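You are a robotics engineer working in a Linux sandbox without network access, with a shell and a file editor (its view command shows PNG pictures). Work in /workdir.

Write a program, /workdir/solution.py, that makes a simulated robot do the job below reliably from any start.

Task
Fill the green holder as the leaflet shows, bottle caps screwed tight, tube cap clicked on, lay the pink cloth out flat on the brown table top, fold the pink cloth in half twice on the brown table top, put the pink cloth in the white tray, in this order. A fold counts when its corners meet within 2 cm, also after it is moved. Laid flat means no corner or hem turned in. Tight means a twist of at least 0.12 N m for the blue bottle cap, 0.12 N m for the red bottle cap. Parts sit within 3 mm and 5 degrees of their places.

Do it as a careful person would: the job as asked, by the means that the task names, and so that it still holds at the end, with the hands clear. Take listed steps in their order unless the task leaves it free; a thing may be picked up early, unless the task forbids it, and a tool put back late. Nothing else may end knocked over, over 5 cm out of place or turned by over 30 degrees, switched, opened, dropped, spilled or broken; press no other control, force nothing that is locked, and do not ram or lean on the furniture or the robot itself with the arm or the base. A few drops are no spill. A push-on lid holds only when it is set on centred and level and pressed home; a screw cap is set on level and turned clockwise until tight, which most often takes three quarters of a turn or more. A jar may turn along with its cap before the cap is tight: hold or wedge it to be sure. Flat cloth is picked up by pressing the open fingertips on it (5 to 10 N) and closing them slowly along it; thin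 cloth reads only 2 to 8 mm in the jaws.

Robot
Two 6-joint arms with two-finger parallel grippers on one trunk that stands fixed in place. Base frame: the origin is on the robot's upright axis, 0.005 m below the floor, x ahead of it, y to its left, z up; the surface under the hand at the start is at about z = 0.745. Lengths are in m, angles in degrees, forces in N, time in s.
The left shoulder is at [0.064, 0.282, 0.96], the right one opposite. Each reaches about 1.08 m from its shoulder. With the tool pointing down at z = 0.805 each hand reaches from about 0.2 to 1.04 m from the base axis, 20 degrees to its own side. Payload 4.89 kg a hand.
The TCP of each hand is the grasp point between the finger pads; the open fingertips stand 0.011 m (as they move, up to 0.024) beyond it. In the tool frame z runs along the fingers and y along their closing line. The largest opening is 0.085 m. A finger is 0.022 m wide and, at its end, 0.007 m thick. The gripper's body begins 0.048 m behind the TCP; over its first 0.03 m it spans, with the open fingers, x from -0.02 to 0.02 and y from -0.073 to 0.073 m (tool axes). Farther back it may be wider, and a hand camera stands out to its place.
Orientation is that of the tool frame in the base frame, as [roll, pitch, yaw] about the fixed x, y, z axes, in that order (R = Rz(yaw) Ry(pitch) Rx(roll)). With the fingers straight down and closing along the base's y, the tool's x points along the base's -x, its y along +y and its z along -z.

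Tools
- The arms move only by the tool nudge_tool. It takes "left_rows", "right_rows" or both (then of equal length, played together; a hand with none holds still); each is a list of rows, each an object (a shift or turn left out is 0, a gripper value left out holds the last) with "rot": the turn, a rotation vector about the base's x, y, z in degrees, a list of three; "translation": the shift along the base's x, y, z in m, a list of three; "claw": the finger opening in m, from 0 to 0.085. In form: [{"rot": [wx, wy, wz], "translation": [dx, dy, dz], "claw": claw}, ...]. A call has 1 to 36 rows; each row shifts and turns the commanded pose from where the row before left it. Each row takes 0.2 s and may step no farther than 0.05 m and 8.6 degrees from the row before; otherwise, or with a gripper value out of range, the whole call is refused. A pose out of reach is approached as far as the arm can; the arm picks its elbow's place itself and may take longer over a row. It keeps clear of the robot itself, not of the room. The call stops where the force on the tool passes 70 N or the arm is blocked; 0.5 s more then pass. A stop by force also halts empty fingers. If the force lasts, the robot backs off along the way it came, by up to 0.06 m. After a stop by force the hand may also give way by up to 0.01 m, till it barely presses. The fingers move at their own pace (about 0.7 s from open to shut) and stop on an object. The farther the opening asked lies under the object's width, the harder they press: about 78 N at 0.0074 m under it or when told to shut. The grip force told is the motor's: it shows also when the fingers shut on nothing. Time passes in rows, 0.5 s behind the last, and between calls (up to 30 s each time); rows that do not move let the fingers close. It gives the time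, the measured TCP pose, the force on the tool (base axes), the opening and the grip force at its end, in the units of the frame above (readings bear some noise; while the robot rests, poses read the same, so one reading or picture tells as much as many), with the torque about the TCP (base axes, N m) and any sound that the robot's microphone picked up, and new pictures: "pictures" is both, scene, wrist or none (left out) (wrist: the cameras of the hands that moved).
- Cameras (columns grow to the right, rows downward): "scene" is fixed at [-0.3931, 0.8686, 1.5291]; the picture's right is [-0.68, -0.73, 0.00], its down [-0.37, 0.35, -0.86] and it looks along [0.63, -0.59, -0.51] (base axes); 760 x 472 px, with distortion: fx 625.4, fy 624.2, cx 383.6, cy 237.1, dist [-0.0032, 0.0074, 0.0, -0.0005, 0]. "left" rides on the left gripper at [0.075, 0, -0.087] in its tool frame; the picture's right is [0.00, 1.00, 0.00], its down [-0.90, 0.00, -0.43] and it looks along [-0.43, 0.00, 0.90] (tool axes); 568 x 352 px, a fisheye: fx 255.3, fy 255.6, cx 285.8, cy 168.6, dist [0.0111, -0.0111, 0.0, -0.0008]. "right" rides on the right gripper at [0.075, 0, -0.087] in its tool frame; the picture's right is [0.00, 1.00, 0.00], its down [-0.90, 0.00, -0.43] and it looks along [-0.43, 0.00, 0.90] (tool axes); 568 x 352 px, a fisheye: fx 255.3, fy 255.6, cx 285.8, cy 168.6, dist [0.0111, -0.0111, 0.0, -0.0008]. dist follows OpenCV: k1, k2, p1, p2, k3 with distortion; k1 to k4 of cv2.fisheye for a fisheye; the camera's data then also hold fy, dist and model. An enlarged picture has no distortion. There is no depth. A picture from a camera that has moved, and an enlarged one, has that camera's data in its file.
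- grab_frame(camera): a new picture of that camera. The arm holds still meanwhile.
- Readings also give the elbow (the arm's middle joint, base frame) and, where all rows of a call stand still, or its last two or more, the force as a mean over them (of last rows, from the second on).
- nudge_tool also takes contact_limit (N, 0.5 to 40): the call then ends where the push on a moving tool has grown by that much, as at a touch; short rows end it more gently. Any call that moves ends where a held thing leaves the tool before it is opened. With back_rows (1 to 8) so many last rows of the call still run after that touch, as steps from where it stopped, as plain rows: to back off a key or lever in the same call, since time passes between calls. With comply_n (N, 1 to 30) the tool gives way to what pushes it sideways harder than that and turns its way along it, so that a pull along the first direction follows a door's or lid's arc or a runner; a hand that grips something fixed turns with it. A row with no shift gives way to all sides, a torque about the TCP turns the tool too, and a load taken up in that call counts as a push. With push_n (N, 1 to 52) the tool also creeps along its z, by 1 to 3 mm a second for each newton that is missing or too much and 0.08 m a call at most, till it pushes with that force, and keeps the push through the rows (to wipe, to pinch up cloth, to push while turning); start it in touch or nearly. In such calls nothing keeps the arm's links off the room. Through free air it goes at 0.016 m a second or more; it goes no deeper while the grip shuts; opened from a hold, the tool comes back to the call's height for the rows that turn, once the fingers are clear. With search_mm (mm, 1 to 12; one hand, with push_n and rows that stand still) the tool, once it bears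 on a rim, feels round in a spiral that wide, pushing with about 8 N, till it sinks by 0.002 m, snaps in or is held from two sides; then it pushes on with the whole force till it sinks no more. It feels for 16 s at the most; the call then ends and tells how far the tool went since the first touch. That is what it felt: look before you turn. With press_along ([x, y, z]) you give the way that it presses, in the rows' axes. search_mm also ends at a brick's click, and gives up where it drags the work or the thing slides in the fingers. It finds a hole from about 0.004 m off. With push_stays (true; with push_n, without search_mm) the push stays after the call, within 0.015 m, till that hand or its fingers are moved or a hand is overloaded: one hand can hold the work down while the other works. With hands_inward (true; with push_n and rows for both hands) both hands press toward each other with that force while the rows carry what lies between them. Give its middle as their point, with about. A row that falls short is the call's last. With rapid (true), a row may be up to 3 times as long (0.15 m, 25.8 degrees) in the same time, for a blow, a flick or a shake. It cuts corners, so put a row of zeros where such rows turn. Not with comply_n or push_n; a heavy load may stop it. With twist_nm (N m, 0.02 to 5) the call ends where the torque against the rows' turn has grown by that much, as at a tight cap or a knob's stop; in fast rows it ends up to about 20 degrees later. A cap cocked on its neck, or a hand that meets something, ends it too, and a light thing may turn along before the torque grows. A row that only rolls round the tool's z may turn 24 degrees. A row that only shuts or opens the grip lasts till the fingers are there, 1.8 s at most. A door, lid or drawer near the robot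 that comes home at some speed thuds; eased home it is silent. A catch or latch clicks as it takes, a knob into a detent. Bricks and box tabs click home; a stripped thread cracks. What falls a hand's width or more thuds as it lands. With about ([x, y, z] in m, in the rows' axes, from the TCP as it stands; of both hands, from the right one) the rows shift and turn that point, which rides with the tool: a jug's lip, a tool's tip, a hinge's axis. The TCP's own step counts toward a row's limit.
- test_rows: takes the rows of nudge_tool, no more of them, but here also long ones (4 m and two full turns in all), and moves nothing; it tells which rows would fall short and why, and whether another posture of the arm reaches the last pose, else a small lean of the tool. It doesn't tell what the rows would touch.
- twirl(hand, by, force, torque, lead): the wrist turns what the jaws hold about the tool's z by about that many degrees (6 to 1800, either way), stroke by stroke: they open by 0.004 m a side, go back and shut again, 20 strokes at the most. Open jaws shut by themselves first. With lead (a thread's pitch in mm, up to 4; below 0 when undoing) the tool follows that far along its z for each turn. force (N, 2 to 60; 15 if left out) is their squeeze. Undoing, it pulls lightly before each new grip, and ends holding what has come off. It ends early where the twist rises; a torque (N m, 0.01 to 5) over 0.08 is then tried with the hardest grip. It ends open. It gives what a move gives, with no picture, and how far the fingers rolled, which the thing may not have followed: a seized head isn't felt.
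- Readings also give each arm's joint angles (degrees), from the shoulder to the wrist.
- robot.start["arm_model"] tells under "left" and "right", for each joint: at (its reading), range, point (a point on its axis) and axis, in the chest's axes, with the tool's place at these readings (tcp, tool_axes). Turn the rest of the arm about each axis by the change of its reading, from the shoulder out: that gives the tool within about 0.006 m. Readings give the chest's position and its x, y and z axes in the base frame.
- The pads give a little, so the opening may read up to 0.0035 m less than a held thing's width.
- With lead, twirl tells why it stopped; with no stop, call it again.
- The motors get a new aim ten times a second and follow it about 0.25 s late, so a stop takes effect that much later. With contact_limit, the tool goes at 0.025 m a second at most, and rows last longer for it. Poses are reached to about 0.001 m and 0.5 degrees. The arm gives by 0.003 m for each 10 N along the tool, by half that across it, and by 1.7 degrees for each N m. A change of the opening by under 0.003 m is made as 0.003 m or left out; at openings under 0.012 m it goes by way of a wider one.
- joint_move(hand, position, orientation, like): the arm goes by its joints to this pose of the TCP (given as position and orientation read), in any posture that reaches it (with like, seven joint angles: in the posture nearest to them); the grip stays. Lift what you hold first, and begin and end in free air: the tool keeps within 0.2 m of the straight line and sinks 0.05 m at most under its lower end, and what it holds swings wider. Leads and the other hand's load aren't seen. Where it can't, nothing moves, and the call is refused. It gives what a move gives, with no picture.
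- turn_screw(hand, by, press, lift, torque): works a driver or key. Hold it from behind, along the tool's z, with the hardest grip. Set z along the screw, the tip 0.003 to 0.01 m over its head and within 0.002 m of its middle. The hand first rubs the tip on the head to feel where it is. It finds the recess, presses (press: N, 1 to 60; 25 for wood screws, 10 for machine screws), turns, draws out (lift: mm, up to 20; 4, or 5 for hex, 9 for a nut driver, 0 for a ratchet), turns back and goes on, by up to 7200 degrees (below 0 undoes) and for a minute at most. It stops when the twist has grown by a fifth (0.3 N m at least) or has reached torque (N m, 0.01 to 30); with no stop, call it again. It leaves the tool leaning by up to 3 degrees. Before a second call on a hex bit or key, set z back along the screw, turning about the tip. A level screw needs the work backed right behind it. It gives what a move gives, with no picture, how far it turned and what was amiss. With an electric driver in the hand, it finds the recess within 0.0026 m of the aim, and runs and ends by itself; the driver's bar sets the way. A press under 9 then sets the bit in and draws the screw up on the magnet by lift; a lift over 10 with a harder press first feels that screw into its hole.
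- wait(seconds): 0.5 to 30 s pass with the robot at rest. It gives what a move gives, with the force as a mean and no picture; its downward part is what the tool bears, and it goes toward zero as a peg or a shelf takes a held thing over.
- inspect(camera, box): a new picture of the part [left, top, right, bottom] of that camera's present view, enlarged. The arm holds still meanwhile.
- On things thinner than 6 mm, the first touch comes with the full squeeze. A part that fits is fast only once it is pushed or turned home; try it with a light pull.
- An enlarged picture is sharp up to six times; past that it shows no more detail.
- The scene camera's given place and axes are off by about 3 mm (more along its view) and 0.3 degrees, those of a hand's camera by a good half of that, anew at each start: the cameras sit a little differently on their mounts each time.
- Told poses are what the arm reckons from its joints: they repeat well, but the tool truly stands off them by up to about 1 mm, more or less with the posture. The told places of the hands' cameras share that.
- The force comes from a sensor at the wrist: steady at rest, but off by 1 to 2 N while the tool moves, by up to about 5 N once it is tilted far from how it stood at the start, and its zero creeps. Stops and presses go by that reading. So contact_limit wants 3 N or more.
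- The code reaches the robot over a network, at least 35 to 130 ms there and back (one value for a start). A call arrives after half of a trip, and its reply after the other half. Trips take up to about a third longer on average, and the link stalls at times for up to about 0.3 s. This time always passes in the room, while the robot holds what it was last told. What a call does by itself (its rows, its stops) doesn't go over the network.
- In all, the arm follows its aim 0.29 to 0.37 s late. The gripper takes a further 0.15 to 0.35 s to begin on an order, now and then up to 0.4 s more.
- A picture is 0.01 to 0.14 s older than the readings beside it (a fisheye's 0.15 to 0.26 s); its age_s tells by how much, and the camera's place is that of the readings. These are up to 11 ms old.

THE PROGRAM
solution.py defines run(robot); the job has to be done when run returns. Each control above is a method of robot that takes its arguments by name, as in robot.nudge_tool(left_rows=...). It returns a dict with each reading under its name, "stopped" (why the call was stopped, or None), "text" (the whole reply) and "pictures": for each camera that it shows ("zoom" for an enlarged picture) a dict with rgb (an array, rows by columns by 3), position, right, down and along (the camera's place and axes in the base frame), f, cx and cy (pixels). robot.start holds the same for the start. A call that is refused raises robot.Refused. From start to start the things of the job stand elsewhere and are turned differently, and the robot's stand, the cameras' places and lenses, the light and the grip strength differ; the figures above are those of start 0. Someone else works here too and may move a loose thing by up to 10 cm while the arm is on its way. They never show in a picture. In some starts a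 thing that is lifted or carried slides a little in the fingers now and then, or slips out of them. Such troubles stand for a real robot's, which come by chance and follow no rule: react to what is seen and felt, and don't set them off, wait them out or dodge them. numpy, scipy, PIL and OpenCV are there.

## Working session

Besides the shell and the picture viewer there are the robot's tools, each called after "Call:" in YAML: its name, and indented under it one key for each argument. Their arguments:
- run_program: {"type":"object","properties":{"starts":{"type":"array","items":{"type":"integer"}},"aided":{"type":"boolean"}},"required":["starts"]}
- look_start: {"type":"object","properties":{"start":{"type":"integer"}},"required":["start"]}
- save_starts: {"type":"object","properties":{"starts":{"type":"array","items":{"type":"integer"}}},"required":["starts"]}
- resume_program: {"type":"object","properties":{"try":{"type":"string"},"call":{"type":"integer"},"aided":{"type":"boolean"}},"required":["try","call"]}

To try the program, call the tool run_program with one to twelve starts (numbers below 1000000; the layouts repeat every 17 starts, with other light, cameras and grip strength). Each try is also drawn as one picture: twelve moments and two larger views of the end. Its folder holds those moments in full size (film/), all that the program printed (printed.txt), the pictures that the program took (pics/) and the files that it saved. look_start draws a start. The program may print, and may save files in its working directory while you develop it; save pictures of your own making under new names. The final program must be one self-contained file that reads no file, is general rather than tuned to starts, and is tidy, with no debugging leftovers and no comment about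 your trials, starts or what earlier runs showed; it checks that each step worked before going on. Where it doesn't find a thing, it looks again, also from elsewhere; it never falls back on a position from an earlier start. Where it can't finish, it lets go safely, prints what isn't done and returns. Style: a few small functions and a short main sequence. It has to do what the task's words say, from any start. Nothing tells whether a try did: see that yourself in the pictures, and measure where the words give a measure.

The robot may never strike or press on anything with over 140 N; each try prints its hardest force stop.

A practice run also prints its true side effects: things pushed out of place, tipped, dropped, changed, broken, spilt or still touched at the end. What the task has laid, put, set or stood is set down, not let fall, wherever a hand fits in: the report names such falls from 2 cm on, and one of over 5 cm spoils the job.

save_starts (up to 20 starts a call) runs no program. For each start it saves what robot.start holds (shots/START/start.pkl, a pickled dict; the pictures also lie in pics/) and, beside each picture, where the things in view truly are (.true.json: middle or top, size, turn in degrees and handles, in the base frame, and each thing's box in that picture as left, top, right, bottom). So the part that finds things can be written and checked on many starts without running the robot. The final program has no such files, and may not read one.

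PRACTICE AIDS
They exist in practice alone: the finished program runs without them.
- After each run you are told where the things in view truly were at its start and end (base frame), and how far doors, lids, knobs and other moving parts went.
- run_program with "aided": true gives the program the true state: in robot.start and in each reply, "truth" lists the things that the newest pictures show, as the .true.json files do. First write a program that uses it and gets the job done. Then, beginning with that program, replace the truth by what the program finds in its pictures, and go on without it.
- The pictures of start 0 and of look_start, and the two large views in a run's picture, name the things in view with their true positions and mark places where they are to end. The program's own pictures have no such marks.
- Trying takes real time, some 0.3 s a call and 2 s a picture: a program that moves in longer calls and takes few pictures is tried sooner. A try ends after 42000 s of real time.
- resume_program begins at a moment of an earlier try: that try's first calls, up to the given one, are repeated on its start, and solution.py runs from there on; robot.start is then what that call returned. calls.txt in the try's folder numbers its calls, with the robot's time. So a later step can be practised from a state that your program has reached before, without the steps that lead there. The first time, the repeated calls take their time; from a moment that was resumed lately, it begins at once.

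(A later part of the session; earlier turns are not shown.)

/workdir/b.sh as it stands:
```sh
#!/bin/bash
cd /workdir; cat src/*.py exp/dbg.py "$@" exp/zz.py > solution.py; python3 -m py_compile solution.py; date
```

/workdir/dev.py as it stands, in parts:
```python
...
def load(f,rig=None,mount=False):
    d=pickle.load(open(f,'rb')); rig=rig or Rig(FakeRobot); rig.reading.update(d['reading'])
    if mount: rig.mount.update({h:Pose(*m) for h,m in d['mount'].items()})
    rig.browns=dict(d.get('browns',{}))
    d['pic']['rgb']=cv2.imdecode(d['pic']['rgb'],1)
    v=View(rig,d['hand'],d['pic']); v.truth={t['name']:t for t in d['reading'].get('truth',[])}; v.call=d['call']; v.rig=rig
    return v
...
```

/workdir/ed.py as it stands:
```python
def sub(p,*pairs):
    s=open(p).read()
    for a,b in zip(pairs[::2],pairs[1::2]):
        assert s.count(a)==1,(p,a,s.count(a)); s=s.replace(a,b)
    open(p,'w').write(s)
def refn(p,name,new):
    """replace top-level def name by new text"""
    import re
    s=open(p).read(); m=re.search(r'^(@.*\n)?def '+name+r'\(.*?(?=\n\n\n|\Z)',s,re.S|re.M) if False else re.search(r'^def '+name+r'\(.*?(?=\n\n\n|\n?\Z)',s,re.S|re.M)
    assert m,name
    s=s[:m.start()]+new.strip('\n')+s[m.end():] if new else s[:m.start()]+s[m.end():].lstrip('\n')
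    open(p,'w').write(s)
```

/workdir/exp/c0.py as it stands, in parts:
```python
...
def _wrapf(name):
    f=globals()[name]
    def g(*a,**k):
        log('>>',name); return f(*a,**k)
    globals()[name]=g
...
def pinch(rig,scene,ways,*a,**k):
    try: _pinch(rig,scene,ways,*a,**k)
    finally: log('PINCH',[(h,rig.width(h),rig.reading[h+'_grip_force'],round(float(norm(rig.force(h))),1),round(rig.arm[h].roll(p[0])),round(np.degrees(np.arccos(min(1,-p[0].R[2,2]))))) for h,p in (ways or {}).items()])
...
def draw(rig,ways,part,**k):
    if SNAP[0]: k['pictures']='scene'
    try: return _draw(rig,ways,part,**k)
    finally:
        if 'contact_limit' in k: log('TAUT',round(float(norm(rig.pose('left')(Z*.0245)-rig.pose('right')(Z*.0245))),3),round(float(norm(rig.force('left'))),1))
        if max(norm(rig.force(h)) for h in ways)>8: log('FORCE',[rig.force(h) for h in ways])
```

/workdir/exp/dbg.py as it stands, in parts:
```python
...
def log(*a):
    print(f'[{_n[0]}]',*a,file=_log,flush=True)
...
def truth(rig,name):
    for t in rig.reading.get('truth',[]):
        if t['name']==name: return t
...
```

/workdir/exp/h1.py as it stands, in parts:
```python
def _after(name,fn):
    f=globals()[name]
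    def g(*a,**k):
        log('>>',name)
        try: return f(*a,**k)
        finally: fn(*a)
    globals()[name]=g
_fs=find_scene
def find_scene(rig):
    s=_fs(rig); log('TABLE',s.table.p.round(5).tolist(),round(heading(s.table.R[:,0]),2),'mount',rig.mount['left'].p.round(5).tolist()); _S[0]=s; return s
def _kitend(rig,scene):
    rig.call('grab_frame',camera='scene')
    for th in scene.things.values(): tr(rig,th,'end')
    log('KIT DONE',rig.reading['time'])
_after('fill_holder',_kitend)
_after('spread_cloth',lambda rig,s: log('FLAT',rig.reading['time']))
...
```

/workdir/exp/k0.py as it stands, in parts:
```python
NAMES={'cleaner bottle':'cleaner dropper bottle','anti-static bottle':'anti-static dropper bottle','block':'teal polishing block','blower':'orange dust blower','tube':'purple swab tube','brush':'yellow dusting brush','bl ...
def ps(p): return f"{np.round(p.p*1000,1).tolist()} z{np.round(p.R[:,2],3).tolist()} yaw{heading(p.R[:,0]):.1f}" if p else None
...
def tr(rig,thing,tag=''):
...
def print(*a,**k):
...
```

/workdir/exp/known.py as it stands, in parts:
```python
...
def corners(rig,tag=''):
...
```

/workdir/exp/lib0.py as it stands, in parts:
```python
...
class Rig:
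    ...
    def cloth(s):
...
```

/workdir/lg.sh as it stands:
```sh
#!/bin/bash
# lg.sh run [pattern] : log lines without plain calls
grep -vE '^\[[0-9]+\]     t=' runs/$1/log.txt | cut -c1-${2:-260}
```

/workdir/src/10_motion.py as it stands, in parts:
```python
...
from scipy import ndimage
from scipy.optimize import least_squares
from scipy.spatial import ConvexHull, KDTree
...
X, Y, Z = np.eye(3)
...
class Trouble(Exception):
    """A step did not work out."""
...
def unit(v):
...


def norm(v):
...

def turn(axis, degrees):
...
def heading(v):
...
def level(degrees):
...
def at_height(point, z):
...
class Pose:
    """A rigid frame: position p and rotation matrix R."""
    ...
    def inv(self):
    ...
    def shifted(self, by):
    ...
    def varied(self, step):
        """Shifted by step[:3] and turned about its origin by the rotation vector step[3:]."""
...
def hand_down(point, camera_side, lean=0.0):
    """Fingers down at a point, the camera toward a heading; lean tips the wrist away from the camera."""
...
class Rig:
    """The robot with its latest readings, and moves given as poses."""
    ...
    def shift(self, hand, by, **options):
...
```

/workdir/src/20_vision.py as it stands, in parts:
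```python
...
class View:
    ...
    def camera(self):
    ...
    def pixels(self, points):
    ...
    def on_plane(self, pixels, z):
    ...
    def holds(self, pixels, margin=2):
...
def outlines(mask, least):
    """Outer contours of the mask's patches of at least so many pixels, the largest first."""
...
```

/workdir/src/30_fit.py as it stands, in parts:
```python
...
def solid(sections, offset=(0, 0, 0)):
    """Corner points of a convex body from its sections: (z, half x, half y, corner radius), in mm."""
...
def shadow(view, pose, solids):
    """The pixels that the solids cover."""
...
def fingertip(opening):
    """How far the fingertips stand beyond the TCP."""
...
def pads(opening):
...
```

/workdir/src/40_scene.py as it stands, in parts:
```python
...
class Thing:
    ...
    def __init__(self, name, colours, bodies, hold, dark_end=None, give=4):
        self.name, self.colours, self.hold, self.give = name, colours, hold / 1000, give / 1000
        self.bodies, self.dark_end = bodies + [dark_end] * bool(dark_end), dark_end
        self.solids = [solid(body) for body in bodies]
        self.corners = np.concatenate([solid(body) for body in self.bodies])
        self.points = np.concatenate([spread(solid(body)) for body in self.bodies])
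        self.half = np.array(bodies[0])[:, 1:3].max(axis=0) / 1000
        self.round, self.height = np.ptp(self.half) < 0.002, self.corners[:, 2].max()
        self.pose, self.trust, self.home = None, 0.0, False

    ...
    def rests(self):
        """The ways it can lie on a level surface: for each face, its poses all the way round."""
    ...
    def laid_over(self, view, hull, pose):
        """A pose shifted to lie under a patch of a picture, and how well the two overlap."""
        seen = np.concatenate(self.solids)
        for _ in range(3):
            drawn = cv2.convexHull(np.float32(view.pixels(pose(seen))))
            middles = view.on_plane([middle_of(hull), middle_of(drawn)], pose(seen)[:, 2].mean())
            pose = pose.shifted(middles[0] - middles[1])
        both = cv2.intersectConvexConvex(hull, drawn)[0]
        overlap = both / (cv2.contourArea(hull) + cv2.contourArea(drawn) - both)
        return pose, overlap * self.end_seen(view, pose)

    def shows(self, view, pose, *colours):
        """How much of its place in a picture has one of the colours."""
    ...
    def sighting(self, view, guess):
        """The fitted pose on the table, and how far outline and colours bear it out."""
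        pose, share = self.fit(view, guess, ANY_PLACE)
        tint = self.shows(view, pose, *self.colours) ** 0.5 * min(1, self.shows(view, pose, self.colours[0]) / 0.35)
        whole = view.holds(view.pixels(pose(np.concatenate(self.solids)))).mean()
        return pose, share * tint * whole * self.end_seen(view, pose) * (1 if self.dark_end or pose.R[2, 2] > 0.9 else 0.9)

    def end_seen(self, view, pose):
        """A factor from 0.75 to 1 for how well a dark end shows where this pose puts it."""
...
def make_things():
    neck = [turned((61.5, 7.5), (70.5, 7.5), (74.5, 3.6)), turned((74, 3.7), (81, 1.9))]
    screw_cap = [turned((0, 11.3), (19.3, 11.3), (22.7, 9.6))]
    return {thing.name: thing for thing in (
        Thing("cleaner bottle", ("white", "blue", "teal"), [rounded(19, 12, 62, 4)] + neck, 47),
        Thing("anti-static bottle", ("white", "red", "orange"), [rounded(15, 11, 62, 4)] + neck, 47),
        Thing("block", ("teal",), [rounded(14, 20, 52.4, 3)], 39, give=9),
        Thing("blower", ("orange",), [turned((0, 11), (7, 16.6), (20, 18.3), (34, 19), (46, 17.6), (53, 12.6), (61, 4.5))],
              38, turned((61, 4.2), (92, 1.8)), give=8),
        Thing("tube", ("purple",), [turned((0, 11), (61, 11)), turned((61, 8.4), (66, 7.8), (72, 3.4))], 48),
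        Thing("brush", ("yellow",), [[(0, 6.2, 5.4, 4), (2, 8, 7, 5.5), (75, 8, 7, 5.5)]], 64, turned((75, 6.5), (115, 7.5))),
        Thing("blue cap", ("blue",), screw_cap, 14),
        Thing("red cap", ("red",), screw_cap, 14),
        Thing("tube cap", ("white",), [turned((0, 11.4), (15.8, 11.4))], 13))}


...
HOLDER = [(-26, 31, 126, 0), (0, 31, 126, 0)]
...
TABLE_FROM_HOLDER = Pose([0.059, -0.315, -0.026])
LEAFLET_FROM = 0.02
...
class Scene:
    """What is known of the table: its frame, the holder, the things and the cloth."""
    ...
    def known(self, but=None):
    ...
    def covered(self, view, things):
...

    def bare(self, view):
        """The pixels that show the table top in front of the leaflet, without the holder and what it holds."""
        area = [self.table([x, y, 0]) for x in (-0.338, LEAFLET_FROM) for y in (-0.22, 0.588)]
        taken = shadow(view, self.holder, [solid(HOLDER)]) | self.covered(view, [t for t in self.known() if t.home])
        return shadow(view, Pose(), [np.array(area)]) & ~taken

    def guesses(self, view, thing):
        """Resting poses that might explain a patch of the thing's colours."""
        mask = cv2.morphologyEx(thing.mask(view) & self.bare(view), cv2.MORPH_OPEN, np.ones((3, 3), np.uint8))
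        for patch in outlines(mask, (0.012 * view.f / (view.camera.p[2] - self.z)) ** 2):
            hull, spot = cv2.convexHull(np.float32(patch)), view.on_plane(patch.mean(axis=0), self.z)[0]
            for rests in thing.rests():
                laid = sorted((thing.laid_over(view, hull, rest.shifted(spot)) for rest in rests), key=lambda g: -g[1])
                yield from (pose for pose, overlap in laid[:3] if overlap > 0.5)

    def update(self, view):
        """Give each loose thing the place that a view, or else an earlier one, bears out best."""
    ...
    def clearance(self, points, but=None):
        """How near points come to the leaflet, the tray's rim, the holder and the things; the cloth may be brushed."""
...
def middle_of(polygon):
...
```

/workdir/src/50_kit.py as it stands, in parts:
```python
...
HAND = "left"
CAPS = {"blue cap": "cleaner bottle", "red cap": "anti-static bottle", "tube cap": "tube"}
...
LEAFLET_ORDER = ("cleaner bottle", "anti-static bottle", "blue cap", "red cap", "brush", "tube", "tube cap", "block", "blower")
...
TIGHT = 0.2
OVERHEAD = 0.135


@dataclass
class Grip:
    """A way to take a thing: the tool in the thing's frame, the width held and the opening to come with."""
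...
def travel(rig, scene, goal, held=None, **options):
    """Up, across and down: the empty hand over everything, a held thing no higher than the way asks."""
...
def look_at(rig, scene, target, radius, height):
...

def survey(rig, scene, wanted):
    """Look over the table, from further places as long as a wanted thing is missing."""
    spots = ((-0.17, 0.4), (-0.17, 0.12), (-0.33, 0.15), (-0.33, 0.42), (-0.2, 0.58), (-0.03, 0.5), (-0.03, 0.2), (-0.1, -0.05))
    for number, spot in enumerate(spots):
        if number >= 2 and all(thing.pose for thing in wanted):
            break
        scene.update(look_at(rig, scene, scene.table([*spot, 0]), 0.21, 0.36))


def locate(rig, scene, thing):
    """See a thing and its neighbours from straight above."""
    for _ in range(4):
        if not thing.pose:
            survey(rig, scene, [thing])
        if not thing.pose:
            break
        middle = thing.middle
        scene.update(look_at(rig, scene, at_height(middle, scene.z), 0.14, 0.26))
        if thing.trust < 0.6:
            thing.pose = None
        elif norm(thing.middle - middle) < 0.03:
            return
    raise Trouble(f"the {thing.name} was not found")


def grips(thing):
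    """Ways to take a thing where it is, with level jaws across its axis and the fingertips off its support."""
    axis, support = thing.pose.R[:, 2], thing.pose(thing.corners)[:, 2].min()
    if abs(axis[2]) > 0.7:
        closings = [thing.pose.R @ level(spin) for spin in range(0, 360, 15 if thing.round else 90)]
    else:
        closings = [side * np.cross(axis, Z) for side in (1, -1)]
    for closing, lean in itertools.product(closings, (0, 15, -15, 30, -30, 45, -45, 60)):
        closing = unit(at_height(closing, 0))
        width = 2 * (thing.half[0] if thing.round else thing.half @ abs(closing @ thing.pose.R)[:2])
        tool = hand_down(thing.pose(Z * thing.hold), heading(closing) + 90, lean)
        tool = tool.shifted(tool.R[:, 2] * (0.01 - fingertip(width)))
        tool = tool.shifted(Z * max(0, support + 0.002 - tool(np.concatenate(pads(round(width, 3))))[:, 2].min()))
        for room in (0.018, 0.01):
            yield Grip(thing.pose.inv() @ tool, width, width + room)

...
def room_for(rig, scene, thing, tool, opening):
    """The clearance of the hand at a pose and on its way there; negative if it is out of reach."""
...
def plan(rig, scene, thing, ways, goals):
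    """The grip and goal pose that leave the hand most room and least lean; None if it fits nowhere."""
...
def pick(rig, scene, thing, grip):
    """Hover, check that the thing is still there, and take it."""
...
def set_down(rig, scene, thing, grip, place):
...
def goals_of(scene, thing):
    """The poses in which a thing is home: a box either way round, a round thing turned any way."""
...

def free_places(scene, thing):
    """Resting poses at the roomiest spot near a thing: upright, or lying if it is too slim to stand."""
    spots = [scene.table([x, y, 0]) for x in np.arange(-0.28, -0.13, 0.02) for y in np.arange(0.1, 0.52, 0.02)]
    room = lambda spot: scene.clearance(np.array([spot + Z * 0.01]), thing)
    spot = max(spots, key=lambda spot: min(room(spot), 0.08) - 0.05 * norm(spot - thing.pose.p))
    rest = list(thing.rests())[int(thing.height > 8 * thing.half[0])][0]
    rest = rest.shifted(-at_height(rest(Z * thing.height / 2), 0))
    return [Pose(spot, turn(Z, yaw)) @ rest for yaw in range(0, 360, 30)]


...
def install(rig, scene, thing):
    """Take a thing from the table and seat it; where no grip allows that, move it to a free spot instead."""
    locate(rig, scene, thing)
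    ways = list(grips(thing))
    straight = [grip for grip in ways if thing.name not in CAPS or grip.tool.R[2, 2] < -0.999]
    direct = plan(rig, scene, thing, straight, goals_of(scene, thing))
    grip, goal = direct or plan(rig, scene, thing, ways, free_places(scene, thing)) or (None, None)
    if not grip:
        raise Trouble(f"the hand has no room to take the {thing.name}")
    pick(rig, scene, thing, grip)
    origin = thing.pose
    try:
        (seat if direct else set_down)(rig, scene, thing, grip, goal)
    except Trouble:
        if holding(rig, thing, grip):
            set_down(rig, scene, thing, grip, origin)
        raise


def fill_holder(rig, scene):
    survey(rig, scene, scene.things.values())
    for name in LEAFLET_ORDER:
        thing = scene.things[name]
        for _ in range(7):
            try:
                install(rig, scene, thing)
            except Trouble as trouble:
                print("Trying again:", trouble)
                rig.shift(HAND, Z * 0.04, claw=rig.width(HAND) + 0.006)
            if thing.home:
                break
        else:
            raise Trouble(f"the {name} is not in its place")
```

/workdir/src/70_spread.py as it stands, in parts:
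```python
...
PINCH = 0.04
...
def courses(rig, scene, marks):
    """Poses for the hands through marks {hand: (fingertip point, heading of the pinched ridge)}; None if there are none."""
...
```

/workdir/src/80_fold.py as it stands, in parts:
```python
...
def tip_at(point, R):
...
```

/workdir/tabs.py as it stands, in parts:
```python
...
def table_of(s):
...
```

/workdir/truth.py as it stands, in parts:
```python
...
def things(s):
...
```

View /workdir/m.png

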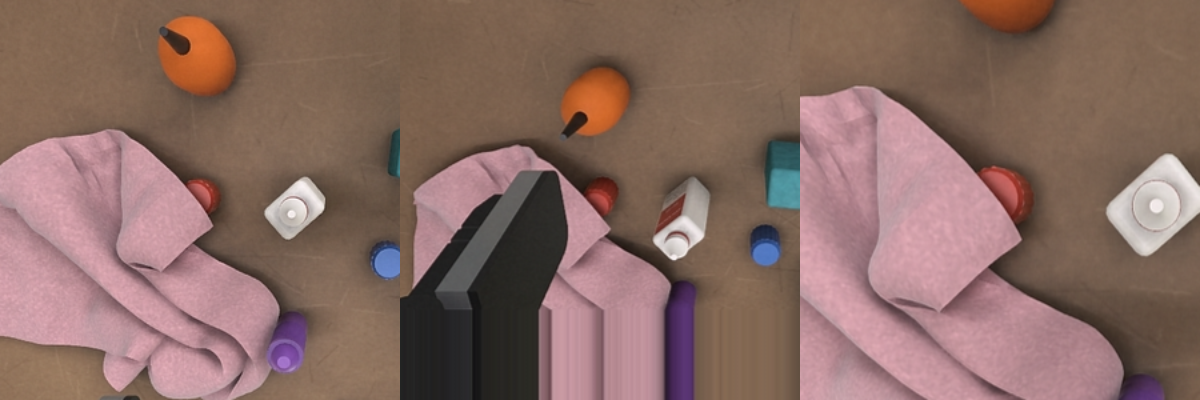

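```bash
cd /workdir && python3 - <<'E'
from ed import *
sub('src/10_motion.py','from scipy.optimize import least_squares','from scipy.optimize import least_squares, minimize')
p='src/40_scene.py'
sub(p,'''        seen = np.concatenate(self.solids)
        for _ in range(3):
            drawn = cv2.convexHull(np.float32(view.pixels(pose(seen))))
            middles = view.on_plane([middle_of(hull), middle_of(drawn)], pose(seen)[:, 2].mean())
            pose = pose.shifted(middles[0] - middles[1])
        both = cv2.intersectConvexConvex(hull, drawn)[0]
        overlap = both / (cv2.contourArea(hull) + cv2.contourArea(drawn) - both)
        return pose, overlap * self.end_seen(view, pose)
''','''        for _ in range(2):
            middles = view.on_plane([middle_of(hull), middle_of(self.drawn(view, pose))], pose(self.coloured)[:, 2].mean())
            pose = pose.shifted(middles[0] - middles[1])
        return pose, self.overlap(view, hull, pose)

    def drawn(self, view, pose):
        return cv2.convexHull(np.float32(view.pixels(pose(self.coloured))))

    def overlap(self, view, hull, pose):
        drawn = self.drawn(view, pose)
        both = cv2.intersectConvexConvex(hull, drawn)[0]
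        return both / (cv2.contourArea(hull) + cv2.contourArea(drawn) - both) * self.end_seen(view, pose)

    def askew(self, views, hulls):
        """The pose, turned any way, that best explains a patch in each of several views; and how well."""
        rays = [unit(view.on_plane(middle_of(hull), 0)[0] - view.camera.p) for view, hull in zip(views, hulls)]
        across = [np.eye(3) - np.outer(ray, ray) for ray in rays]
        middle = np.linalg.solve(sum(across), sum(each @ view.camera.p for each, view in zip(across, views)))
        placed = lambda u: Pose(middle).varied(u * np.repeat([0.02, 1], 3)) @ Pose(-Z * self.coloured[:, 2].max() / 2)
        misfit = lambda u: 1 - np.mean([self.overlap(view, hull, placed(u)) for view, hull in zip(views, hulls)])
        starts = sorted(np.c_[np.zeros((300, 3)), Rotation.random(300, 0).as_rotvec()], key=misfit)[:4]
        best = min((minimize(misfit, u, method="Nelder-Mead", options={"initial_simplex": u + 0.2 * np.eye(7, 6), "maxfev": 300})
                    for u in starts), key=lambda result: result.fun)
        return placed(best.x), 1 - best.fun
''','''        self.corners = np.concatenate([solid(body) for body in self.bodies])
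''','''        self.coloured, self.corners = np.concatenate(self.solids), np.concatenate([solid(body) for body in self.bodies])
''','view.pixels(pose(np.concatenate(self.solids)))','view.pixels(pose(self.coloured))',
'''    def bare(self, view):
        """The pixels that show the table top in front of the leaflet, without the holder and what it holds."""
        area = [self.table([x, y, 0]) for x in (-0.338, LEAFLET_FROM) for y in (-0.22, 0.588)]
        taken = shadow(view, self.holder, [solid(HOLDER)]) | self.covered(view, [t for t in self.known() if t.home])
        return shadow(view, Pose(), [np.array(area)]) & ~taken
''','''    def top(self, view):
        """The pixels that show the table in front of the leaflet."""
        return shadow(view, self.table, [np.array([(x, y, 0) for x in (-0.338, LEAFLET_FROM) for y in (-0.21, 0.588)])])

    def bare(self, view):
        """The same without the holder and what it holds."""
        taken = shadow(view, self.holder, [solid(HOLDER)]) | self.covered(view, [t for t in self.known() if t.home])
        return self.top(view) & ~taken

    def patches(self, view, mask, thinnest=3):
        """The hulls of those patches of a mask that are large enough for a thing."""
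        mask = cv2.morphologyEx(mask, cv2.MORPH_OPEN, np.ones((thinnest, thinnest), np.uint8))
        return [cv2.convexHull(np.float32(patch)) for patch in outlines(mask, (0.012 * view.f / (view.camera.p[2] - self.z)) ** 2)]

    def strays(self, view, thing):
        """Patches of a thing's colours that no other thing accounts for."""
        alike = self.covered(view, [other for other in self.known(but=thing) if set(other.colours) & set(thing.colours)])
        return self.patches(view, thing.mask(view) & self.top(view) & ~cv2.dilate(alike | view.hidden, np.ones((7, 7), np.uint8)), 7)
''','''        mask = cv2.morphologyEx(thing.mask(view) & self.bare(view), cv2.MORPH_OPEN, np.ones((3, 3), np.uint8))
        for patch in outlines(mask, (0.012 * view.f / (view.camera.p[2] - self.z)) ** 2):
            hull, spot = cv2.convexHull(np.float32(patch)), view.on_plane(patch.mean(axis=0), self.z)[0]
''','''        for hull in self.patches(view, thing.mask(view) & self.bare(view)):
            spot = view.on_plane(middle_of(hull), self.z)[0]
''')
p='src/50_kit.py'
refn(p,'survey','''
def survey(rig, scene, wanted):
    """Look over the table, from further places as long as a wanted thing is missing; gives the views."""
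    views = []
    for spot in SURVEY:
        if len(views) < 2 or not all(thing.pose for thing in wanted):
            views.append(look_at(rig, scene, scene.table([*spot, 0]), 0.21, 0.36))
            scene.update(views[-1])
    return views


def seek_askew(rig, scene, thing, spot):
    """Look from two sides at a spot where a thing's colours show; gives its pose there and how well that fits."""
    views = [look_at(rig, scene, at_height(spot, scene.z) + scene.table.R @ (-0.02, y, 0), 0.14, 0.28) for y in (-0.06, 0.06)]
    hulls = [[hull for hull in scene.strays(view, thing) if norm(view.on_plane(middle_of(hull), spot[2])[0] - spot) < 0.05]
             for view in views]
    return thing.askew(views, [found[0] for found in hulls]) if all(hulls) else (None, 0.0)


def uncover(rig, scene, spot):
    """Lift the cloth's hem off a spot and lay it back on the heap."""
    inward = unit(at_height(scene.cloth.mean(axis=0) - spot, 0))
    hem = at_height(min(scene.cloth, key=lambda point: norm(point - spot - inward * 0.04)), scene.z + 0.002)
    marks = [{HAND: (hem + inward * by + Z * up, heading(inward))} for by, up in ((0, 0), (0, 0.06), (0.08, 0.06), (0.1, 0.035))]
    ways = courses(rig, scene, marks)
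    pinch(rig, scene, ways, {HAND: inward})
    draw(rig, ways, slice(1, None), step=0.015)
    rig.grip([HAND], PINCH)


def seek(rig, scene, thing, views):
    """Find a thing that does not rest on the bare table: it lies askew on something, or the cloth is over it."""
    strays = sorted(((hull, view) for view in views for hull in scene.strays(view, thing)), key=lambda s: -cv2.contourArea(s[0]))
    spots = [view.on_plane(middle_of(hull), scene.z + 0.02)[0] for hull, view in strays]
    spots = [spot for n, spot in enumerate(spots) if all(norm(spot - other) > 0.04 for other in spots[:n])][:3]
    by_cloth = lambda spot: norm(scene.cloth - spot).min(initial=1) < 0.025
    for spot in spots:
        pose, overlap = seek_askew(rig, scene, thing, spot)
        if overlap > (0.8 if by_cloth(spot) else 0.62):
            thing.pose, thing.trust = pose, 0.0
            return
    if len(scene.cloth):
        uncover(rig, scene, next(filter(by_cloth, spots), scene.cloth[np.argmax(scene.cloth[:, 1])]))
''')
refn(p,'locate','''
def locate(rig, scene, thing):
    """See a thing and its neighbours from straight above."""
    for _ in range(4):
        views = [] if thing.pose else survey(rig, scene, [thing])
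        if not thing.pose:
            seek(rig, scene, thing, views)
            break
        middle = thing.middle
        scene.update(look_at(rig, scene, at_height(middle, scene.z), 0.14, 0.26))
        if thing.trust < 0.6:
            thing.pose = None
        elif norm(thing.middle - middle) < 0.03:
            break
    if not thing.pose:
        raise Trouble(f"the {thing.name} was not found")
''')
refn(p,'grips','''
def grips(thing, holds):
    """Ways to take a thing where it is, with level jaws across its axis and the fingertips off its support."""
    axis, support = thing.pose.R[:, 2], thing.pose(thing.corners)[:, 2].min()
    if abs(axis[2]) > 0.7:
        closings = [thing.pose.R @ level(spin) for spin in range(0, 360, 15 if thing.round else 90)]
    else:
        closings = [side * np.cross(axis, Z) for side in (1, -1)]
    heights, *sizes = np.array(thing.bodies[0]).T[:3] / 1000
    for closing, hold, lean in itertools.product(closings, holds, (0, 15, -15, 30, -30, 45, -45, 60)):
        closing, half = unit(at_height(closing, 0)), np.array([np.interp(hold, heights, size) for size in sizes])
        shares = X[:2] if thing.round else abs(closing @ thing.pose.R)[:2]
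        width = 2 * half[shares.argmax()]
        tool = hand_down(thing.pose(Z * hold), heading(closing) + 90, lean)
        tool = tool.shifted(tool.R[:, 2] * (0.01 - fingertip(width)))
        tool = tool.shifted(Z * max(0, support + 0.002 - tool(np.concatenate(pads(round(width, 3))))[:, 2].min()))
        for room in (0.018, 0.01):
            yield Grip(thing.pose.inv() @ tool, width, 2 * thing.half @ shares + room)
''')
refn(p,'free_places','''
def free_spot(scene, thing):
    """The roomiest spot of the table near a thing."""
    spots = [scene.table([x, y, 0]) for x in np.arange(-0.26, -0.13, 0.02) for y in np.arange(0.1, 0.52, 0.02)]
    room = lambda spot: scene.clearance(np.array([spot + Z * 0.01]), thing)
    return max(spots, key=lambda spot: min(room(spot), 0.08) - 0.05 * norm(spot - thing.pose.p))


def plan_aside(rig, scene, thing):
    """A grip and a place at a free spot: upright if that can be done and the thing stands well, else lying."""
    ways, spot = list(grips(thing, np.linspace(0.15, 0.85, 4) * thing.bodies[0][-1][0] / 1000)), free_spot(scene, thing)
    for rest, *_ in list(thing.rests())[int(thing.height > 8 * thing.half[0]):]:
        rest = rest.shifted(-at_height(rest(Z * thing.height / 2), 0))
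        found = plan(rig, scene, thing, ways, [Pose(spot, turn(Z, yaw)) @ rest for yaw in range(0, 360, 30)])
        if found:
            return found
    return None


def drag_free(rig, scene, thing):
    """Set the shut fingertips on a thing that has no room for a grip, and draw it toward a free spot."""
    way = unit(at_height(free_spot(scene, thing) - thing.middle, 0))
    top = at_height(thing.middle, thing.pose(thing.coloured)[:, 2].max())
    tools = [tip_at(top - way * back, hand_down(top, side, lean).R)
             for back in (0.008, 0.004, 0) for lean in (0, 15, -15, 30, -30) for side in heading(way) + np.array([90, 270, 0, 180])]
    tool = next((tool for tool in tools if room_for(rig, scene, thing, tool, 0) > 0.001), None)
    if tool:
        travel(rig, scene, tool.shifted(Z * 0.02), claw=0)
        rig.shift(HAND, -Z * 0.025, step=0.003, contact_limit=3)
        rig.shift(HAND, way * 0.04, step=0.002, push_n=3, press_along=[0, 0, -1])
''')
sub(p,'''    ways = list(grips(thing))
    straight = [grip for grip in ways if thing.name not in CAPS or grip.tool.R[2, 2] < -0.999]
    direct = plan(rig, scene, thing, straight, goals_of(scene, thing))
    grip, goal = direct or plan(rig, scene, thing, ways, free_places(scene, thing)) or (None, None)
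    if not grip:
''','''    ways = [grip for grip in grips(thing, [thing.hold]) if thing.name not in CAPS or grip.tool.R[2, 2] < -0.999]
    direct = thing.trust > 0 and plan(rig, scene, thing, ways, goals_of(scene, thing))
    grip, goal = direct or plan_aside(rig, scene, thing) or (None, None)
    if not grip:
        drag_free(rig, scene, thing)
''','OVERHEAD = 0.135\n','''OVERHEAD = 0.135
SURVEY = ((-0.17, 0.4), (-0.17, 0.12), (-0.33, 0.15), (-0.33, 0.42), (-0.2, 0.58), (-0.03, 0.5), (-0.03, 0.2), (-0.1, -0.05))
''')
E
cat > exp/h2.py <<'E'
# practice: turn the caps over and look at them
def put(rig,scene,th,R):
    locate(rig,scene,th); log('SEEN',ps(th.pose)); tr(rig,th)
    if th.was is not None and th.pose.R[:,2]@th.was<-.5: th.pose=th.pose@Pose(Z*th.height,turn(X,180))
    ways, spot = list(grips(th, np.linspace(0.15, 0.85, 4) * th.height)), free_spot(scene, th)
    rest=Pose(Z*-np.min(th.corners@R[2]),R)
    g,goal=plan(rig,scene,th,ways,[Pose(spot, turn(Z, yaw)) @ rest for yaw in range(0, 360, 30)])
    pick(rig,scene,th,g); set_down(rig,scene,th,g,goal); th.was=goal.R[:,2]
def run(robot):
    rig=Rig(robot); scene=find_scene(rig); survey(rig,scene,[])
    for n in ('red cap','blue cap','tube cap'):
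        th=scene.things[n]; th.was=None
        for R in (turn(X,90),turn(X,180)):
            for _ in range(3):
                try: put(rig,scene,th,R); break
                except Trouble as t: print('T',t); rig.shift(HAND, Z * 0.04, claw=rig.width(HAND) + 0.006)
            for d in (0,.08,-.08): look_at(rig,scene,at_height(th.middle+d*(th.was if abs(th.was[2])<.5 else Y),scene.z),.14,.26)
            log('LOOKED',n,len(_views)-3); tr(rig,th)
E
cat >> exp/h1.py <<'E'
for _nm in ('uncover','drag_free','seek','plan_aside'): _wrapf(_nm)
_sa=seek_askew
def seek_askew(rig,scene,thing,spot):
    r=_sa(rig,scene,thing,spot); log('ASKEW',thing.name,'v',len(_views)-2,spot,ps(r[0]),round(r[1],2)); tr(rig,thing); return r
E
./b.sh exp/k0.py exp/c0.py exp/h1.py exp/h2.py
```

```text
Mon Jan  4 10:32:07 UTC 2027
```

Call:
run_program:
  starts: [18]
  aided: true

```text
start 18: the program ran to its end; ended at 224 s after 114 calls; force stops 0; side effects: none; picture: runs/056_start18/film.png
truly, at the start (base frame, m): cleaner dropper bottle middle [0.771, 0.395, 0.785], turned 53.0 degrees; anti-static dropper bottle middle [0.764, 0.035, 0.785], turned 130.0 degrees; yellow dusting brush middle [0.66, 0.276, 0.752], turned 93.0 degrees; purple swab tube middle [0.85, 0.028, 0.781], turned 88.0 degrees; orange dust blower middle [0.682, -0.021, 0.791], turned 74.0 degrees; teal polishing block middle [0.735, 0.113, 0.771], turned -5.0 degrees; blue bottle cap middle [0.801, 0.093, 0.756], turned -146.0 degrees; red bottle cap middle [0.761, -0.029, 0.756], turned -161.0 degrees; white tube cap middle [0.759, 0.241, 0.753], turned -67.0 degrees; pink cloth middle [0.83, -0.057, 0.762], its own corners [[0.853, 0.005, 0.746], [0.889, -0.086, 0.746],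 [0.856, -0.187, 0.746], [0.777, -0.02, 0.768]], 30% lying open; brown table top top [0.911, -0.059, 0.745], turned -88.0 degrees; tray top [0.773, -0.394, 0.749], turned -88.0 degrees; white tray middle [0.773, -0.394, 0.755], turned -88.0 degrees; wiping kit leaflet middle [1.047, 0.245, 0.877], turned -102.0 degrees
truly, at the end (base frame, m): cleaner dropper bottle middle [0.771, 0.395, 0.785], turned 53.0 degrees; anti-static dropper bottle middle [0.764, 0.035, 0.785], turned 130.0 degrees; yellow dusting brush middle [0.66, 0.276, 0.752], turned 93.0 degrees; purple swab tube middle [0.85, 0.028, 0.781], turned 88.0 degrees; orange dust blower middle [0.682, -0.021, 0.791], turned 74.0 degrees; teal polishing block middle [0.735, 0.113, 0.771], turned -5.0 degrees; blue bottle cap middle [0.801, 0.093, 0.756], turned -146.0 degrees; red bottle cap middle [0.761, -0.029, 0.756], turned -161.0 degrees; white tube cap middle [0.759, 0.241, 0.753], turned -67.0 degrees; pink cloth middle [0.83, -0.057, 0.762], its own corners [[0.853, 0.005, 0.746], [0.889, -0.086, 0.746], [0.856, -0.187, 0.746], [0.777, -0.02, 0.768]], 30% lying open; brown table top top [0.911, -0.059, 0.745], turned -88.0 degrees; tray top [0.773, -0.394, 0.749], turned -88.0 degrees; white tray middle [0.773, -0.394, 0.755], turned -88.0 degrees; wiping kit leaflet middle [1.047, 0.245, 0.877], turned -102.0 degrees
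T the red cap was not found
T the red cap was not found
T the red cap was not found
```

```bash
cd /workdir && ./lg.sh 056_start18 230 | grep -vE "SCENE|FIT holder"
```

```text
[6] CAL left True [0.001  0.0007 0.0027]
[10] TOP 0.5
[11] TABLE [0.91074, -0.05971, 0.74426] 1.95 mount [0.001, 0.00055, 0.00207]
[47] PRINT T the red cap was not found
[80] PRINT T the red cap was not found
[113] PRINT T the red cap was not found
[114] CRASH Traceback (most recent call last):
  File "solution.py", line 1825, in run
    try: _run(robot)
         ~~~~^^^^^^^
  File "solution.py", line 1821, in run
    for d in (0,.08,-.08): look_at(rig,scene,at_height(th.middle+d*(th.was if abs(th.was[2])<.5 else Y),scene.z),.14,.26)
                                                       ^^^^^^^^^
  File "solution.py", line 526, in middle
    return self.pose(Z * self.height / 2)
           ~~~~~~~~~^^^^^^^^^^^^^^^^^^^^^
TypeError: 'NoneType' object is not callable
```

```bash
cd /workdir && grep -n "def seek\|def locate\|_wrapf(_nm" solution.py; grep -c "" runs/056_start18/log.txt; grep -n "seek\|ASKEW\|uncover" runs/056_start18/log.txt | head; sed -n '/^\[4[3-7]\]/p' runs/056_start18/log.txt | cut -c1-200; ls runs/056_start18 | head -8 | tr '\n' ' '
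```

```text
821:def seek_askew(rig, scene, thing, spot):
840:def seek(rig, scene, thing, views):
855:def locate(rig, scene, thing):
1766:for _nm in ('lay_by_edge','shake_out','lay_out'): _wrapf(_nm)
1801:for _nm in ('uncover','drag_free','seek','plan_aside'): _wrapf(_nm)
1803:def seek_askew(rig,scene,thing,spot):
132
[43]   SCENE v 19 cleane:0.80 anti-s:1.00 block:1.00 blower:0.95 tube:1.00 brush:0.70L blue c:0.98 tube c:1.00
[44]     t=82.9 w=97 nudge  l:[0.6372, 0.0795, 1.0074] [180.0, -8.4, -179.9] F[0.2, 0.1, 0.7] T[0.02, 0.04, 0.0] w0.0851 g0.1 
[45]   SCENE v 20 cleane:0.64 anti-s:0.93 block:0.99 blower:0.95 tube:0.80 brush:0.56L blue c:0.99 red ca:0.68L tube c:0.00
[46]     t=87.5 w=104 nudge  l:[0.8084, -0.0224, 0.9113] [-177.6, -5.0, 179.8] F[0.1, -0.6, -0.7] T[0.1, 0.04, -0.02] w0.0851 g0.1 
[47]   SCENE v 21 cleane:0.51 anti-s:0.89 block:0.79 blower:0.93 tube:0.86 brush:0.45L blue c:0.99 red ca:0.00L tube c:0.00
[47] PRINT T the red cap was not found
calls.txt film film.png log.txt pics printed.txt solution.py view000.pkl 
```

```bash
cd /workdir && cat > t1.py <<'E'
from dev import *
exec(open('exp/k0.py').read().split('\n')[0])
th=make_things(); res={n:[] for n in th}
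for f in sorted(glob.glob('runs/047_*/view0[012]*.pkl')+glob.glob('runs/056_*/view0[01]*.pkl')):
    v=load(f)
    for n,t in th.items():
        q=v.truth.get(NAMES[n])
        if q and q['tilt']<3 and q['foot_top_z'][0]<.751:
            P=Pose(np.r_[q['centre'][:2],q['foot_top_z'][0]],turn(Z,q['yaw']))
            if norm((v.camera.p-P.p)[:2])<.03 and .24<v.camera.p[2]-P.p[2]<.28: res[n].append((f[5:8],round(t.shows(v,P,'pink'),2)))
for n in res: print(n,[f'{b}'+'*'*(a=='056') for a,b in res[n]])
E
python3 t1.py | tr -d "',"
```

```text
cleaner bottle [0.0 0.0 0.0 0.0 0.0 0.0 0.0 0.0 0.0]
anti-static bottle [0.0 0.0 0.0 0.0 0.0 0.0 0.02 0.0 0.0 0.0]
block [0.0]
blower [0.02 0.01 0.0 0.01 0.0 0.01]
tube [0.01 0.05 0.06 0.03 0.02 0.0 0.05 0.06 0.03]
brush []
blue cap [0.0 0.0 0.0 0.01 0.0 0.0 0.0 0.0 0.0 0.0]
red cap [0.0 0.03 0.02 0.03 0.0 0.03 0.01 0.02 0.02 0.01 0.56* 0.54* 0.52*]
tube cap [0.0 0.0 0.0 0.0 0.0 0.0 0.0 0.0 0.0]
```

```bash
cd /workdir && python3 - <<'E'
from ed import *
p='src/50_kit.py'
refn(p,'survey','''
def survey(rig, scene):
    """Look over the table from one place after another."""
    for spot in SURVEY:
        view = look_at(rig, scene, scene.table([*spot, 0]), 0.21, 0.36)
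        scene.update(view)
        yield view


def see_close(rig, scene, thing):
    """See a thing and its neighbours from straight above; tells whether that bears out its place."""
    for _ in range(3):
        if not thing.pose:
            break
        middle = thing.middle
        view = look_at(rig, scene, at_height(middle, scene.z), 0.14, 0.26)
        scene.update(view)
        if thing.trust < 0.6 or thing.shows(view, thing.pose, "pink") > 0.15:
            thing.pose, thing.trust = None, 0.0
        elif norm(thing.middle - middle) < 0.03:
            return True
    return False
''')
refn(p,'locate','''
def locate(rig, scene, thing):
    """Make sure where a thing is: where it was seen last, or else anywhere on the table."""
    views, looks = [], survey(rig, scene)
    while not see_close(rig, scene, thing):
        if len(views) == len(SURVEY):
            return seek(rig, scene, thing, views)
        views.append(next(looks))
''')
sub(p,'''scene.cloth[np.argmax(scene.cloth[:, 1])]))
''','''scene.cloth[np.argmax(scene.cloth[:, 1])]))
    raise Trouble(f"the {thing.name} was not found")
''','''    survey(rig, scene, scene.things.values())
''','''    for number, _ in enumerate(survey(rig, scene)):
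        if number > 0 and len(scene.known()) == len(scene.things):
            break
''')
sub('exp/h2.py','survey(rig,scene,[])','list(itertools.islice(survey(rig,scene),2))')
E
./b.sh exp/k0.py exp/c0.py exp/h1.py exp/h2.py
```

```text
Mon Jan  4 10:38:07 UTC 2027
```

Call:
run_program:
  starts: [18]
  aided: true

```text
start 18: the program ran to its end; ended at 137 s after 84 calls; force stops 0; side effects: none; picture: runs/057_start18/film.png
truly, at the start (base frame, m): cleaner dropper bottle middle [0.771, 0.395, 0.785], turned 53.0 degrees; anti-static dropper bottle middle [0.764, 0.035, 0.785], turned 130.0 degrees; yellow dusting brush middle [0.66, 0.276, 0.752], turned 93.0 degrees; purple swab tube middle [0.85, 0.028, 0.781], turned 88.0 degrees; orange dust blower middle [0.682, -0.021, 0.791], turned 74.0 degrees; teal polishing block middle [0.735, 0.113, 0.771], turned -5.0 degrees; blue bottle cap middle [0.801, 0.093, 0.756], turned -146.0 degrees; red bottle cap middle [0.761, -0.029, 0.756], turned -161.0 degrees; white tube cap middle [0.759, 0.241, 0.753], turned -67.0 degrees; pink cloth middle [0.83, -0.057, 0.762], its own corners [[0.853, 0.005, 0.746], [0.889, -0.086, 0.746], [0.856, -0.187, 0.746], [0.777, -0.02, 0.768]], 30% lying open; brown table top top [0.911, -0.059, 0.745], turned -88.0 degrees; tray top [0.773, -0.394, 0.749], turned -88.0 degrees; white tray middle [0.773, -0.394, 0.755], turned -88.0 degrees; wiping kit leaflet middle [1.047, 0.245, 0.877], turned -102.0 degrees
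truly, at the end (base frame, m): cleaner dropper bottle middle [0.771, 0.395, 0.785], turned 53.0 degrees; anti-static dropper bottle middle [0.764, 0.035, 0.785], turned 130.0 degrees; yellow dusting brush middle [0.66, 0.276, 0.752], turned 93.0 degrees; purple swab tube middle [0.85, 0.028, 0.781], turned 88.0 degrees; orange dust blower middle [0.682, -0.021, 0.791], turned 74.0 degrees; teal polishing block middle [0.735, 0.113, 0.771], turned -5.0 degrees; blue bottle cap middle [0.801, 0.093, 0.756], turned -146.0 degrees; red bottle cap middle [0.761, -0.029, 0.756], turned -161.0 degrees; white tube cap middle [0.759, 0.241, 0.753], turned -67.0 degrees; pink cloth middle [0.83, -0.057, 0.762], its own corners [[0.853, 0.005, 0.746], [0.889, -0.086, 0.746], [0.856, -0.187, 0.746], [0.777, -0.02, 0.768]], 30% lying open; brown table top top [0.911, -0.059, 0.745], turned -88.0 degrees; tray top [0.773, -0.394, 0.749], turned -88.0 degrees; white tray middle [0.773, -0.394, 0.755], turned -88.0 degrees; wiping kit leaflet middle [1.047, 0.245, 0.877], turned -102.0 degrees
T the hands cannot get at the cloth
T the hands cannot get at the cloth
T the hands cannot get at the cloth
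```

```bash
cd /workdir && ./lg.sh 057_start18 200 | grep -vE "SCENE|FIT holder"
```

```text
[6] CAL left True [0.0016 0.0008 0.0024]
[10] TOP -0.2
[11] TABLE [0.91076, -0.05912, 0.74426] 1.91 mount [0.00164, 0.00084, 0.00268]
[33] >> seek
[37] ASKEW red cap v 15 [ 0.7614 -0.0218  0.7643] [762.3, -31.1, 735.4] z[-0.112, 0.192, 0.975] yaw-59.8 0.54
[37] TRUE  red cap ([0.761, -0.029, 0.756], -161.0, 0, [0.745, 0.768]) mine None
[37] >> uncover
[37] PINCH []
[37] PRINT T the hands cannot get at the cloth
[56] >> seek
[60] ASKEW red cap v 26 [ 0.7614 -0.0219  0.7643] [762.5, -31.3, 736.5] z[-0.107, 0.197, 0.975] yaw35.6 0.54
[60] TRUE  red cap ([0.761, -0.029, 0.756], -161.0, 0, [0.745, 0.768]) mine None
[60] >> uncover
[60] PINCH []
[60] PRINT T the hands cannot get at the cloth
[79] >> seek
[83] ASKEW red cap v 37 [ 0.7612 -0.0216  0.7643] [761.3, -30.5, 737.7] z[-0.102, 0.199, 0.975] yaw-73.1 0.53
[83] TRUE  red cap ([0.761, -0.029, 0.756], -161.0, 0, [0.745, 0.768]) mine None
[83] >> uncover
[83] PINCH []
[83] PRINT T the hands cannot get at the cloth
[84] CRASH Traceback (most recent call last):
  File "solution.py", line 1833, in run
    try: _run(robot)
         ~~~~^^^^^^^
  File "solution.py", line 1829, in run
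    for d in (0,.08,-.08): look_at(rig,scene,at_height(th.middle+d*(th.was if abs(th.was[2])<.5 else Y),scene.z),.14,.26)
                                                       ^^^^^^^^^
  File "solution.py", line 526, in middle
    return self.pose(Z * self.height / 2)
           ~~~~~~~~~^^^^^^^^^^^^^^^^^^^^^
TypeError: 'NoneType' object is not callable
```

```bash
cd /workdir && python3 - <<'E'
from ed import *
p='src/50_kit.py'
refn(p,'uncover','''
def uncover(rig, scene, spot):
    """Lift the cloth's hem off a spot and lay it back on the heap."""
    cloth, scene.cloth = scene.cloth, scene.cloth[:0]
    inward = unit(at_height(cloth.mean(axis=0) - spot, 0))
    hem = at_height(min(cloth, key=lambda point: norm(point - spot - inward * 0.045)), scene.z + 0.002)
    points = [hem + inward * by + Z * up for by, up in ((0, 0), (0, 0.06), (0.08, 0.06), (0.1, 0.035))]
    options = (courses(rig, scene, [{HAND: (point, heading(inward) + spin)} for point in points]) for spin in (0, 45, 135, 90))
    ways = next(filter(None, options), None)
    pinch(rig, scene, ways, {HAND: inward})
    draw(rig, ways, slice(1, None), step=0.015)
    rig.grip([HAND], PINCH)
''')
E
./b.sh exp/k0.py exp/c0.py exp/h1.py exp/h2.py
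```

```text
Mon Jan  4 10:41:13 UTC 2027
```

Call:
run_program:
  starts: [18]
  aided: true

```text
start 18: the program ran to its end; ended at 87 s after 51 calls; force stops 0; side effects: none; picture: runs/058_start18/film.png
truly, at the start (base frame, m): cleaner dropper bottle middle [0.771, 0.395, 0.785], turned 53.0 degrees; anti-static dropper bottle middle [0.764, 0.035, 0.785], turned 130.0 degrees; yellow dusting brush middle [0.66, 0.276, 0.752], turned 93.0 degrees; purple swab tube middle [0.85, 0.028, 0.781], turned 88.0 degrees; orange dust blower middle [0.682, -0.021, 0.791], turned 74.0 degrees; teal polishing block middle [0.735, 0.113, 0.771], turned -5.0 degrees; blue bottle cap middle [0.801, 0.093, 0.756], turned -146.0 degrees; red bottle cap middle [0.761, -0.029, 0.756], turned -161.0 degrees; white tube cap middle [0.759, 0.241, 0.753], turned -67.0 degrees; pink cloth middle [0.83, -0.057, 0.762], its own corners [[0.853, 0.005, 0.746], [0.889, -0.086, 0.746], [0.856, -0.187, 0.746], [0.777, -0.02, 0.768]], 30% lying open; brown table top top [0.911, -0.059, 0.745], turned -88.0 degrees; tray top [0.773, -0.394, 0.749], turned -88.0 degrees; white tray middle [0.773, -0.394, 0.755], turned -88.0 degrees; wiping kit leaflet middle [1.047, 0.245, 0.877], turned -102.0 degrees
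truly, at the end (base frame, m): cleaner dropper bottle middle [0.771, 0.395, 0.785], turned 53.0 degrees; anti-static dropper bottle middle [0.764, 0.035, 0.785], turned 130.0 degrees; yellow dusting brush middle [0.66, 0.276, 0.752], turned 93.0 degrees; purple swab tube middle [0.85, 0.028, 0.781], turned 88.0 degrees; orange dust blower middle [0.682, -0.021, 0.791], turned 74.0 degrees; teal polishing block middle [0.735, 0.113, 0.771], turned -5.0 degrees; blue bottle cap middle [0.801, 0.093, 0.756], turned -146.0 degrees; red bottle cap middle [0.763, -0.023, 0.756], turned -155.0 degrees; white tube cap middle [0.759, 0.241, 0.753], turned -67.0 degrees; pink cloth middle [0.846, -0.086, 0.763], its own corners [[0.854, 0.003, 0.747], [0.889, -0.089, 0.746], [0.849, -0.188, 0.746], [0.821, -0.205, 0.758]], 20% lying open; brown table top top [0.911, -0.059, 0.745], turned -88.0 degrees; tray top [0.773, -0.394, 0.749], turned -88.0 degrees; white tray middle [0.773, -0.394, 0.755], turned -88.0 degrees; wiping kit leaflet middle [1.047, 0.245, 0.877], turned -102.0 degrees
T the red cap was not found
```

```bash
cd /workdir && ./lg.sh 058_start18 200 | grep -vE "SCENE|FIT holder"
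```

```text
[6] CAL left True [0.001  0.0009 0.0025]
[10] TOP 0.3
[11] TABLE [0.91088, -0.05986, 0.74426] 1.94 mount [0.00099, 0.00083, 0.00216]
[33] >> seek
[37] ASKEW red cap v 15 [ 0.7613 -0.0223  0.7643] [762.6, -31.8, 735.6] z[-0.115, 0.191, 0.975] yaw19.2 0.54
[37] TRUE  red cap ([0.761, -0.029, 0.756], -161.0, 0, [0.745, 0.768]) mine None
[37] >> uncover
[42] PINCH [('left', 0.0032, 50.0, 1.1, 28, 0)]
[44] PRINT T the red cap was not found
[51] SEEN [764.7, -23.7, 744.3] z[0.0, 0.0, 1.0] yaw34.3
[51] TRUE  red cap ([0.763, -0.023, 0.756], -155.0, 0, [0.745, 0.768]) mine (array([ 0.7647, -0.0237,  0.7556]), '[764.7, -23.7, 744.3] z[0.0, 0.0, 1.0] yaw34.3')
[51] CRASH Traceback (most recent call last):
  File "solution.py", line 1835, in run
    try: _run(robot)
         ~~~~^^^^^^^
  File "solution.py", line 1829, in run
    try: put(rig,scene,th,R); break
         ~~~^^^^^^^^^^^^^^^^
  File "solution.py", line 1821, in put
    g,goal=plan(rig,scene,th,ways,[Pose(spot, turn(Z, yaw)) @ rest for yaw in range(0, 360, 30)])
    ^^^^^^
TypeError: cannot unpack non-iterable NoneType object
```

```bash
cd /workdir && cat > t2.py <<'E'
from dev import *
from tabs import table_of
import time
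rig=Rig(FakeRobot)
for s in (0,8):
  T=table_of(s); sc=Scene(T@TABLE_FROM_HOLDER.inv())
  for n in LEAFLET_ORDER:
    th=sc.things[n]; out=[]; t0=time.time()
    for R in [turn(X,90)]+[turn(Y,90)]*(not th.round)+[turn(X,180)]*(n in CAPS):
      r=''
      for yaw in range(10,360,45):
        th.pose=Pose(T([-.2,.3,0]),turn(Z,yaw))@Pose(Z*-np.min(th.corners@R[2]),R)
        ways = [g for g in grips(th, [th.hold]) if n not in CAPS or g.tool.R[2, 2] < -0.999]
        if plan(rig,sc,th,ways,goals_of(sc,th)): r+='D'; continue
        p=plan_aside(rig,sc,th); r+='-' if not p else 'U' if p[1].R[2,2]>.9 else 'L'
      out.append(r)
    print(s,n,out,round(time.time()-t0)); th.pose=goals_of(sc,th)[0].shifted(Z*.002*(n in CAPS)); th.home=True
E
timeout 550 python3 t2.py
```

```text
0 cleaner bottle ['DDDDDDDD', 'DDDDDDDD'] 1
0 anti-static bottle ['UUUUUUUU', 'DDDDDDDD'] 8
0 blue cap ['UUUUUUUU', '--------'] 65
0 red cap ['UUUUUUUU', '--------'] 74
0 brush ['DDDDDDDD'] 7
0 tube ['DDLDDDDD'] 10
0 tube cap ['ULLLULUU', '--------'] 56
0 block ['DDLDDDDD', 'LDDDDDDD'] 11
0 blower ['DULDDUDD'] 14
8 cleaner bottle ['DDDDDDDD', 'DDDDDDDD'] 1
8 anti-static bottle ['UUUUUUUU', 'UDDDDDDD'] 6
8 blue cap ['UULUUUUU', '--------'] 50
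8 red cap ['UULUUUUU', '--------'] 54
8 brush ['DDDDDDDD'] 4
8 tube ['DDLDDDDD'] 6
8 tube cap ['ULLLUULU', '--------'] 49
8 block ['DDLDDDDD', 'LUUUUUUU'] 18
8 blower ['DULUDDDD'] 11/workdir/src/50_kit.py:200: RuntimeWarning: invalid value encountered in arccos
  lean = np.degrees(np.arccos(min(-tool.R[2, 2], 1)))
```

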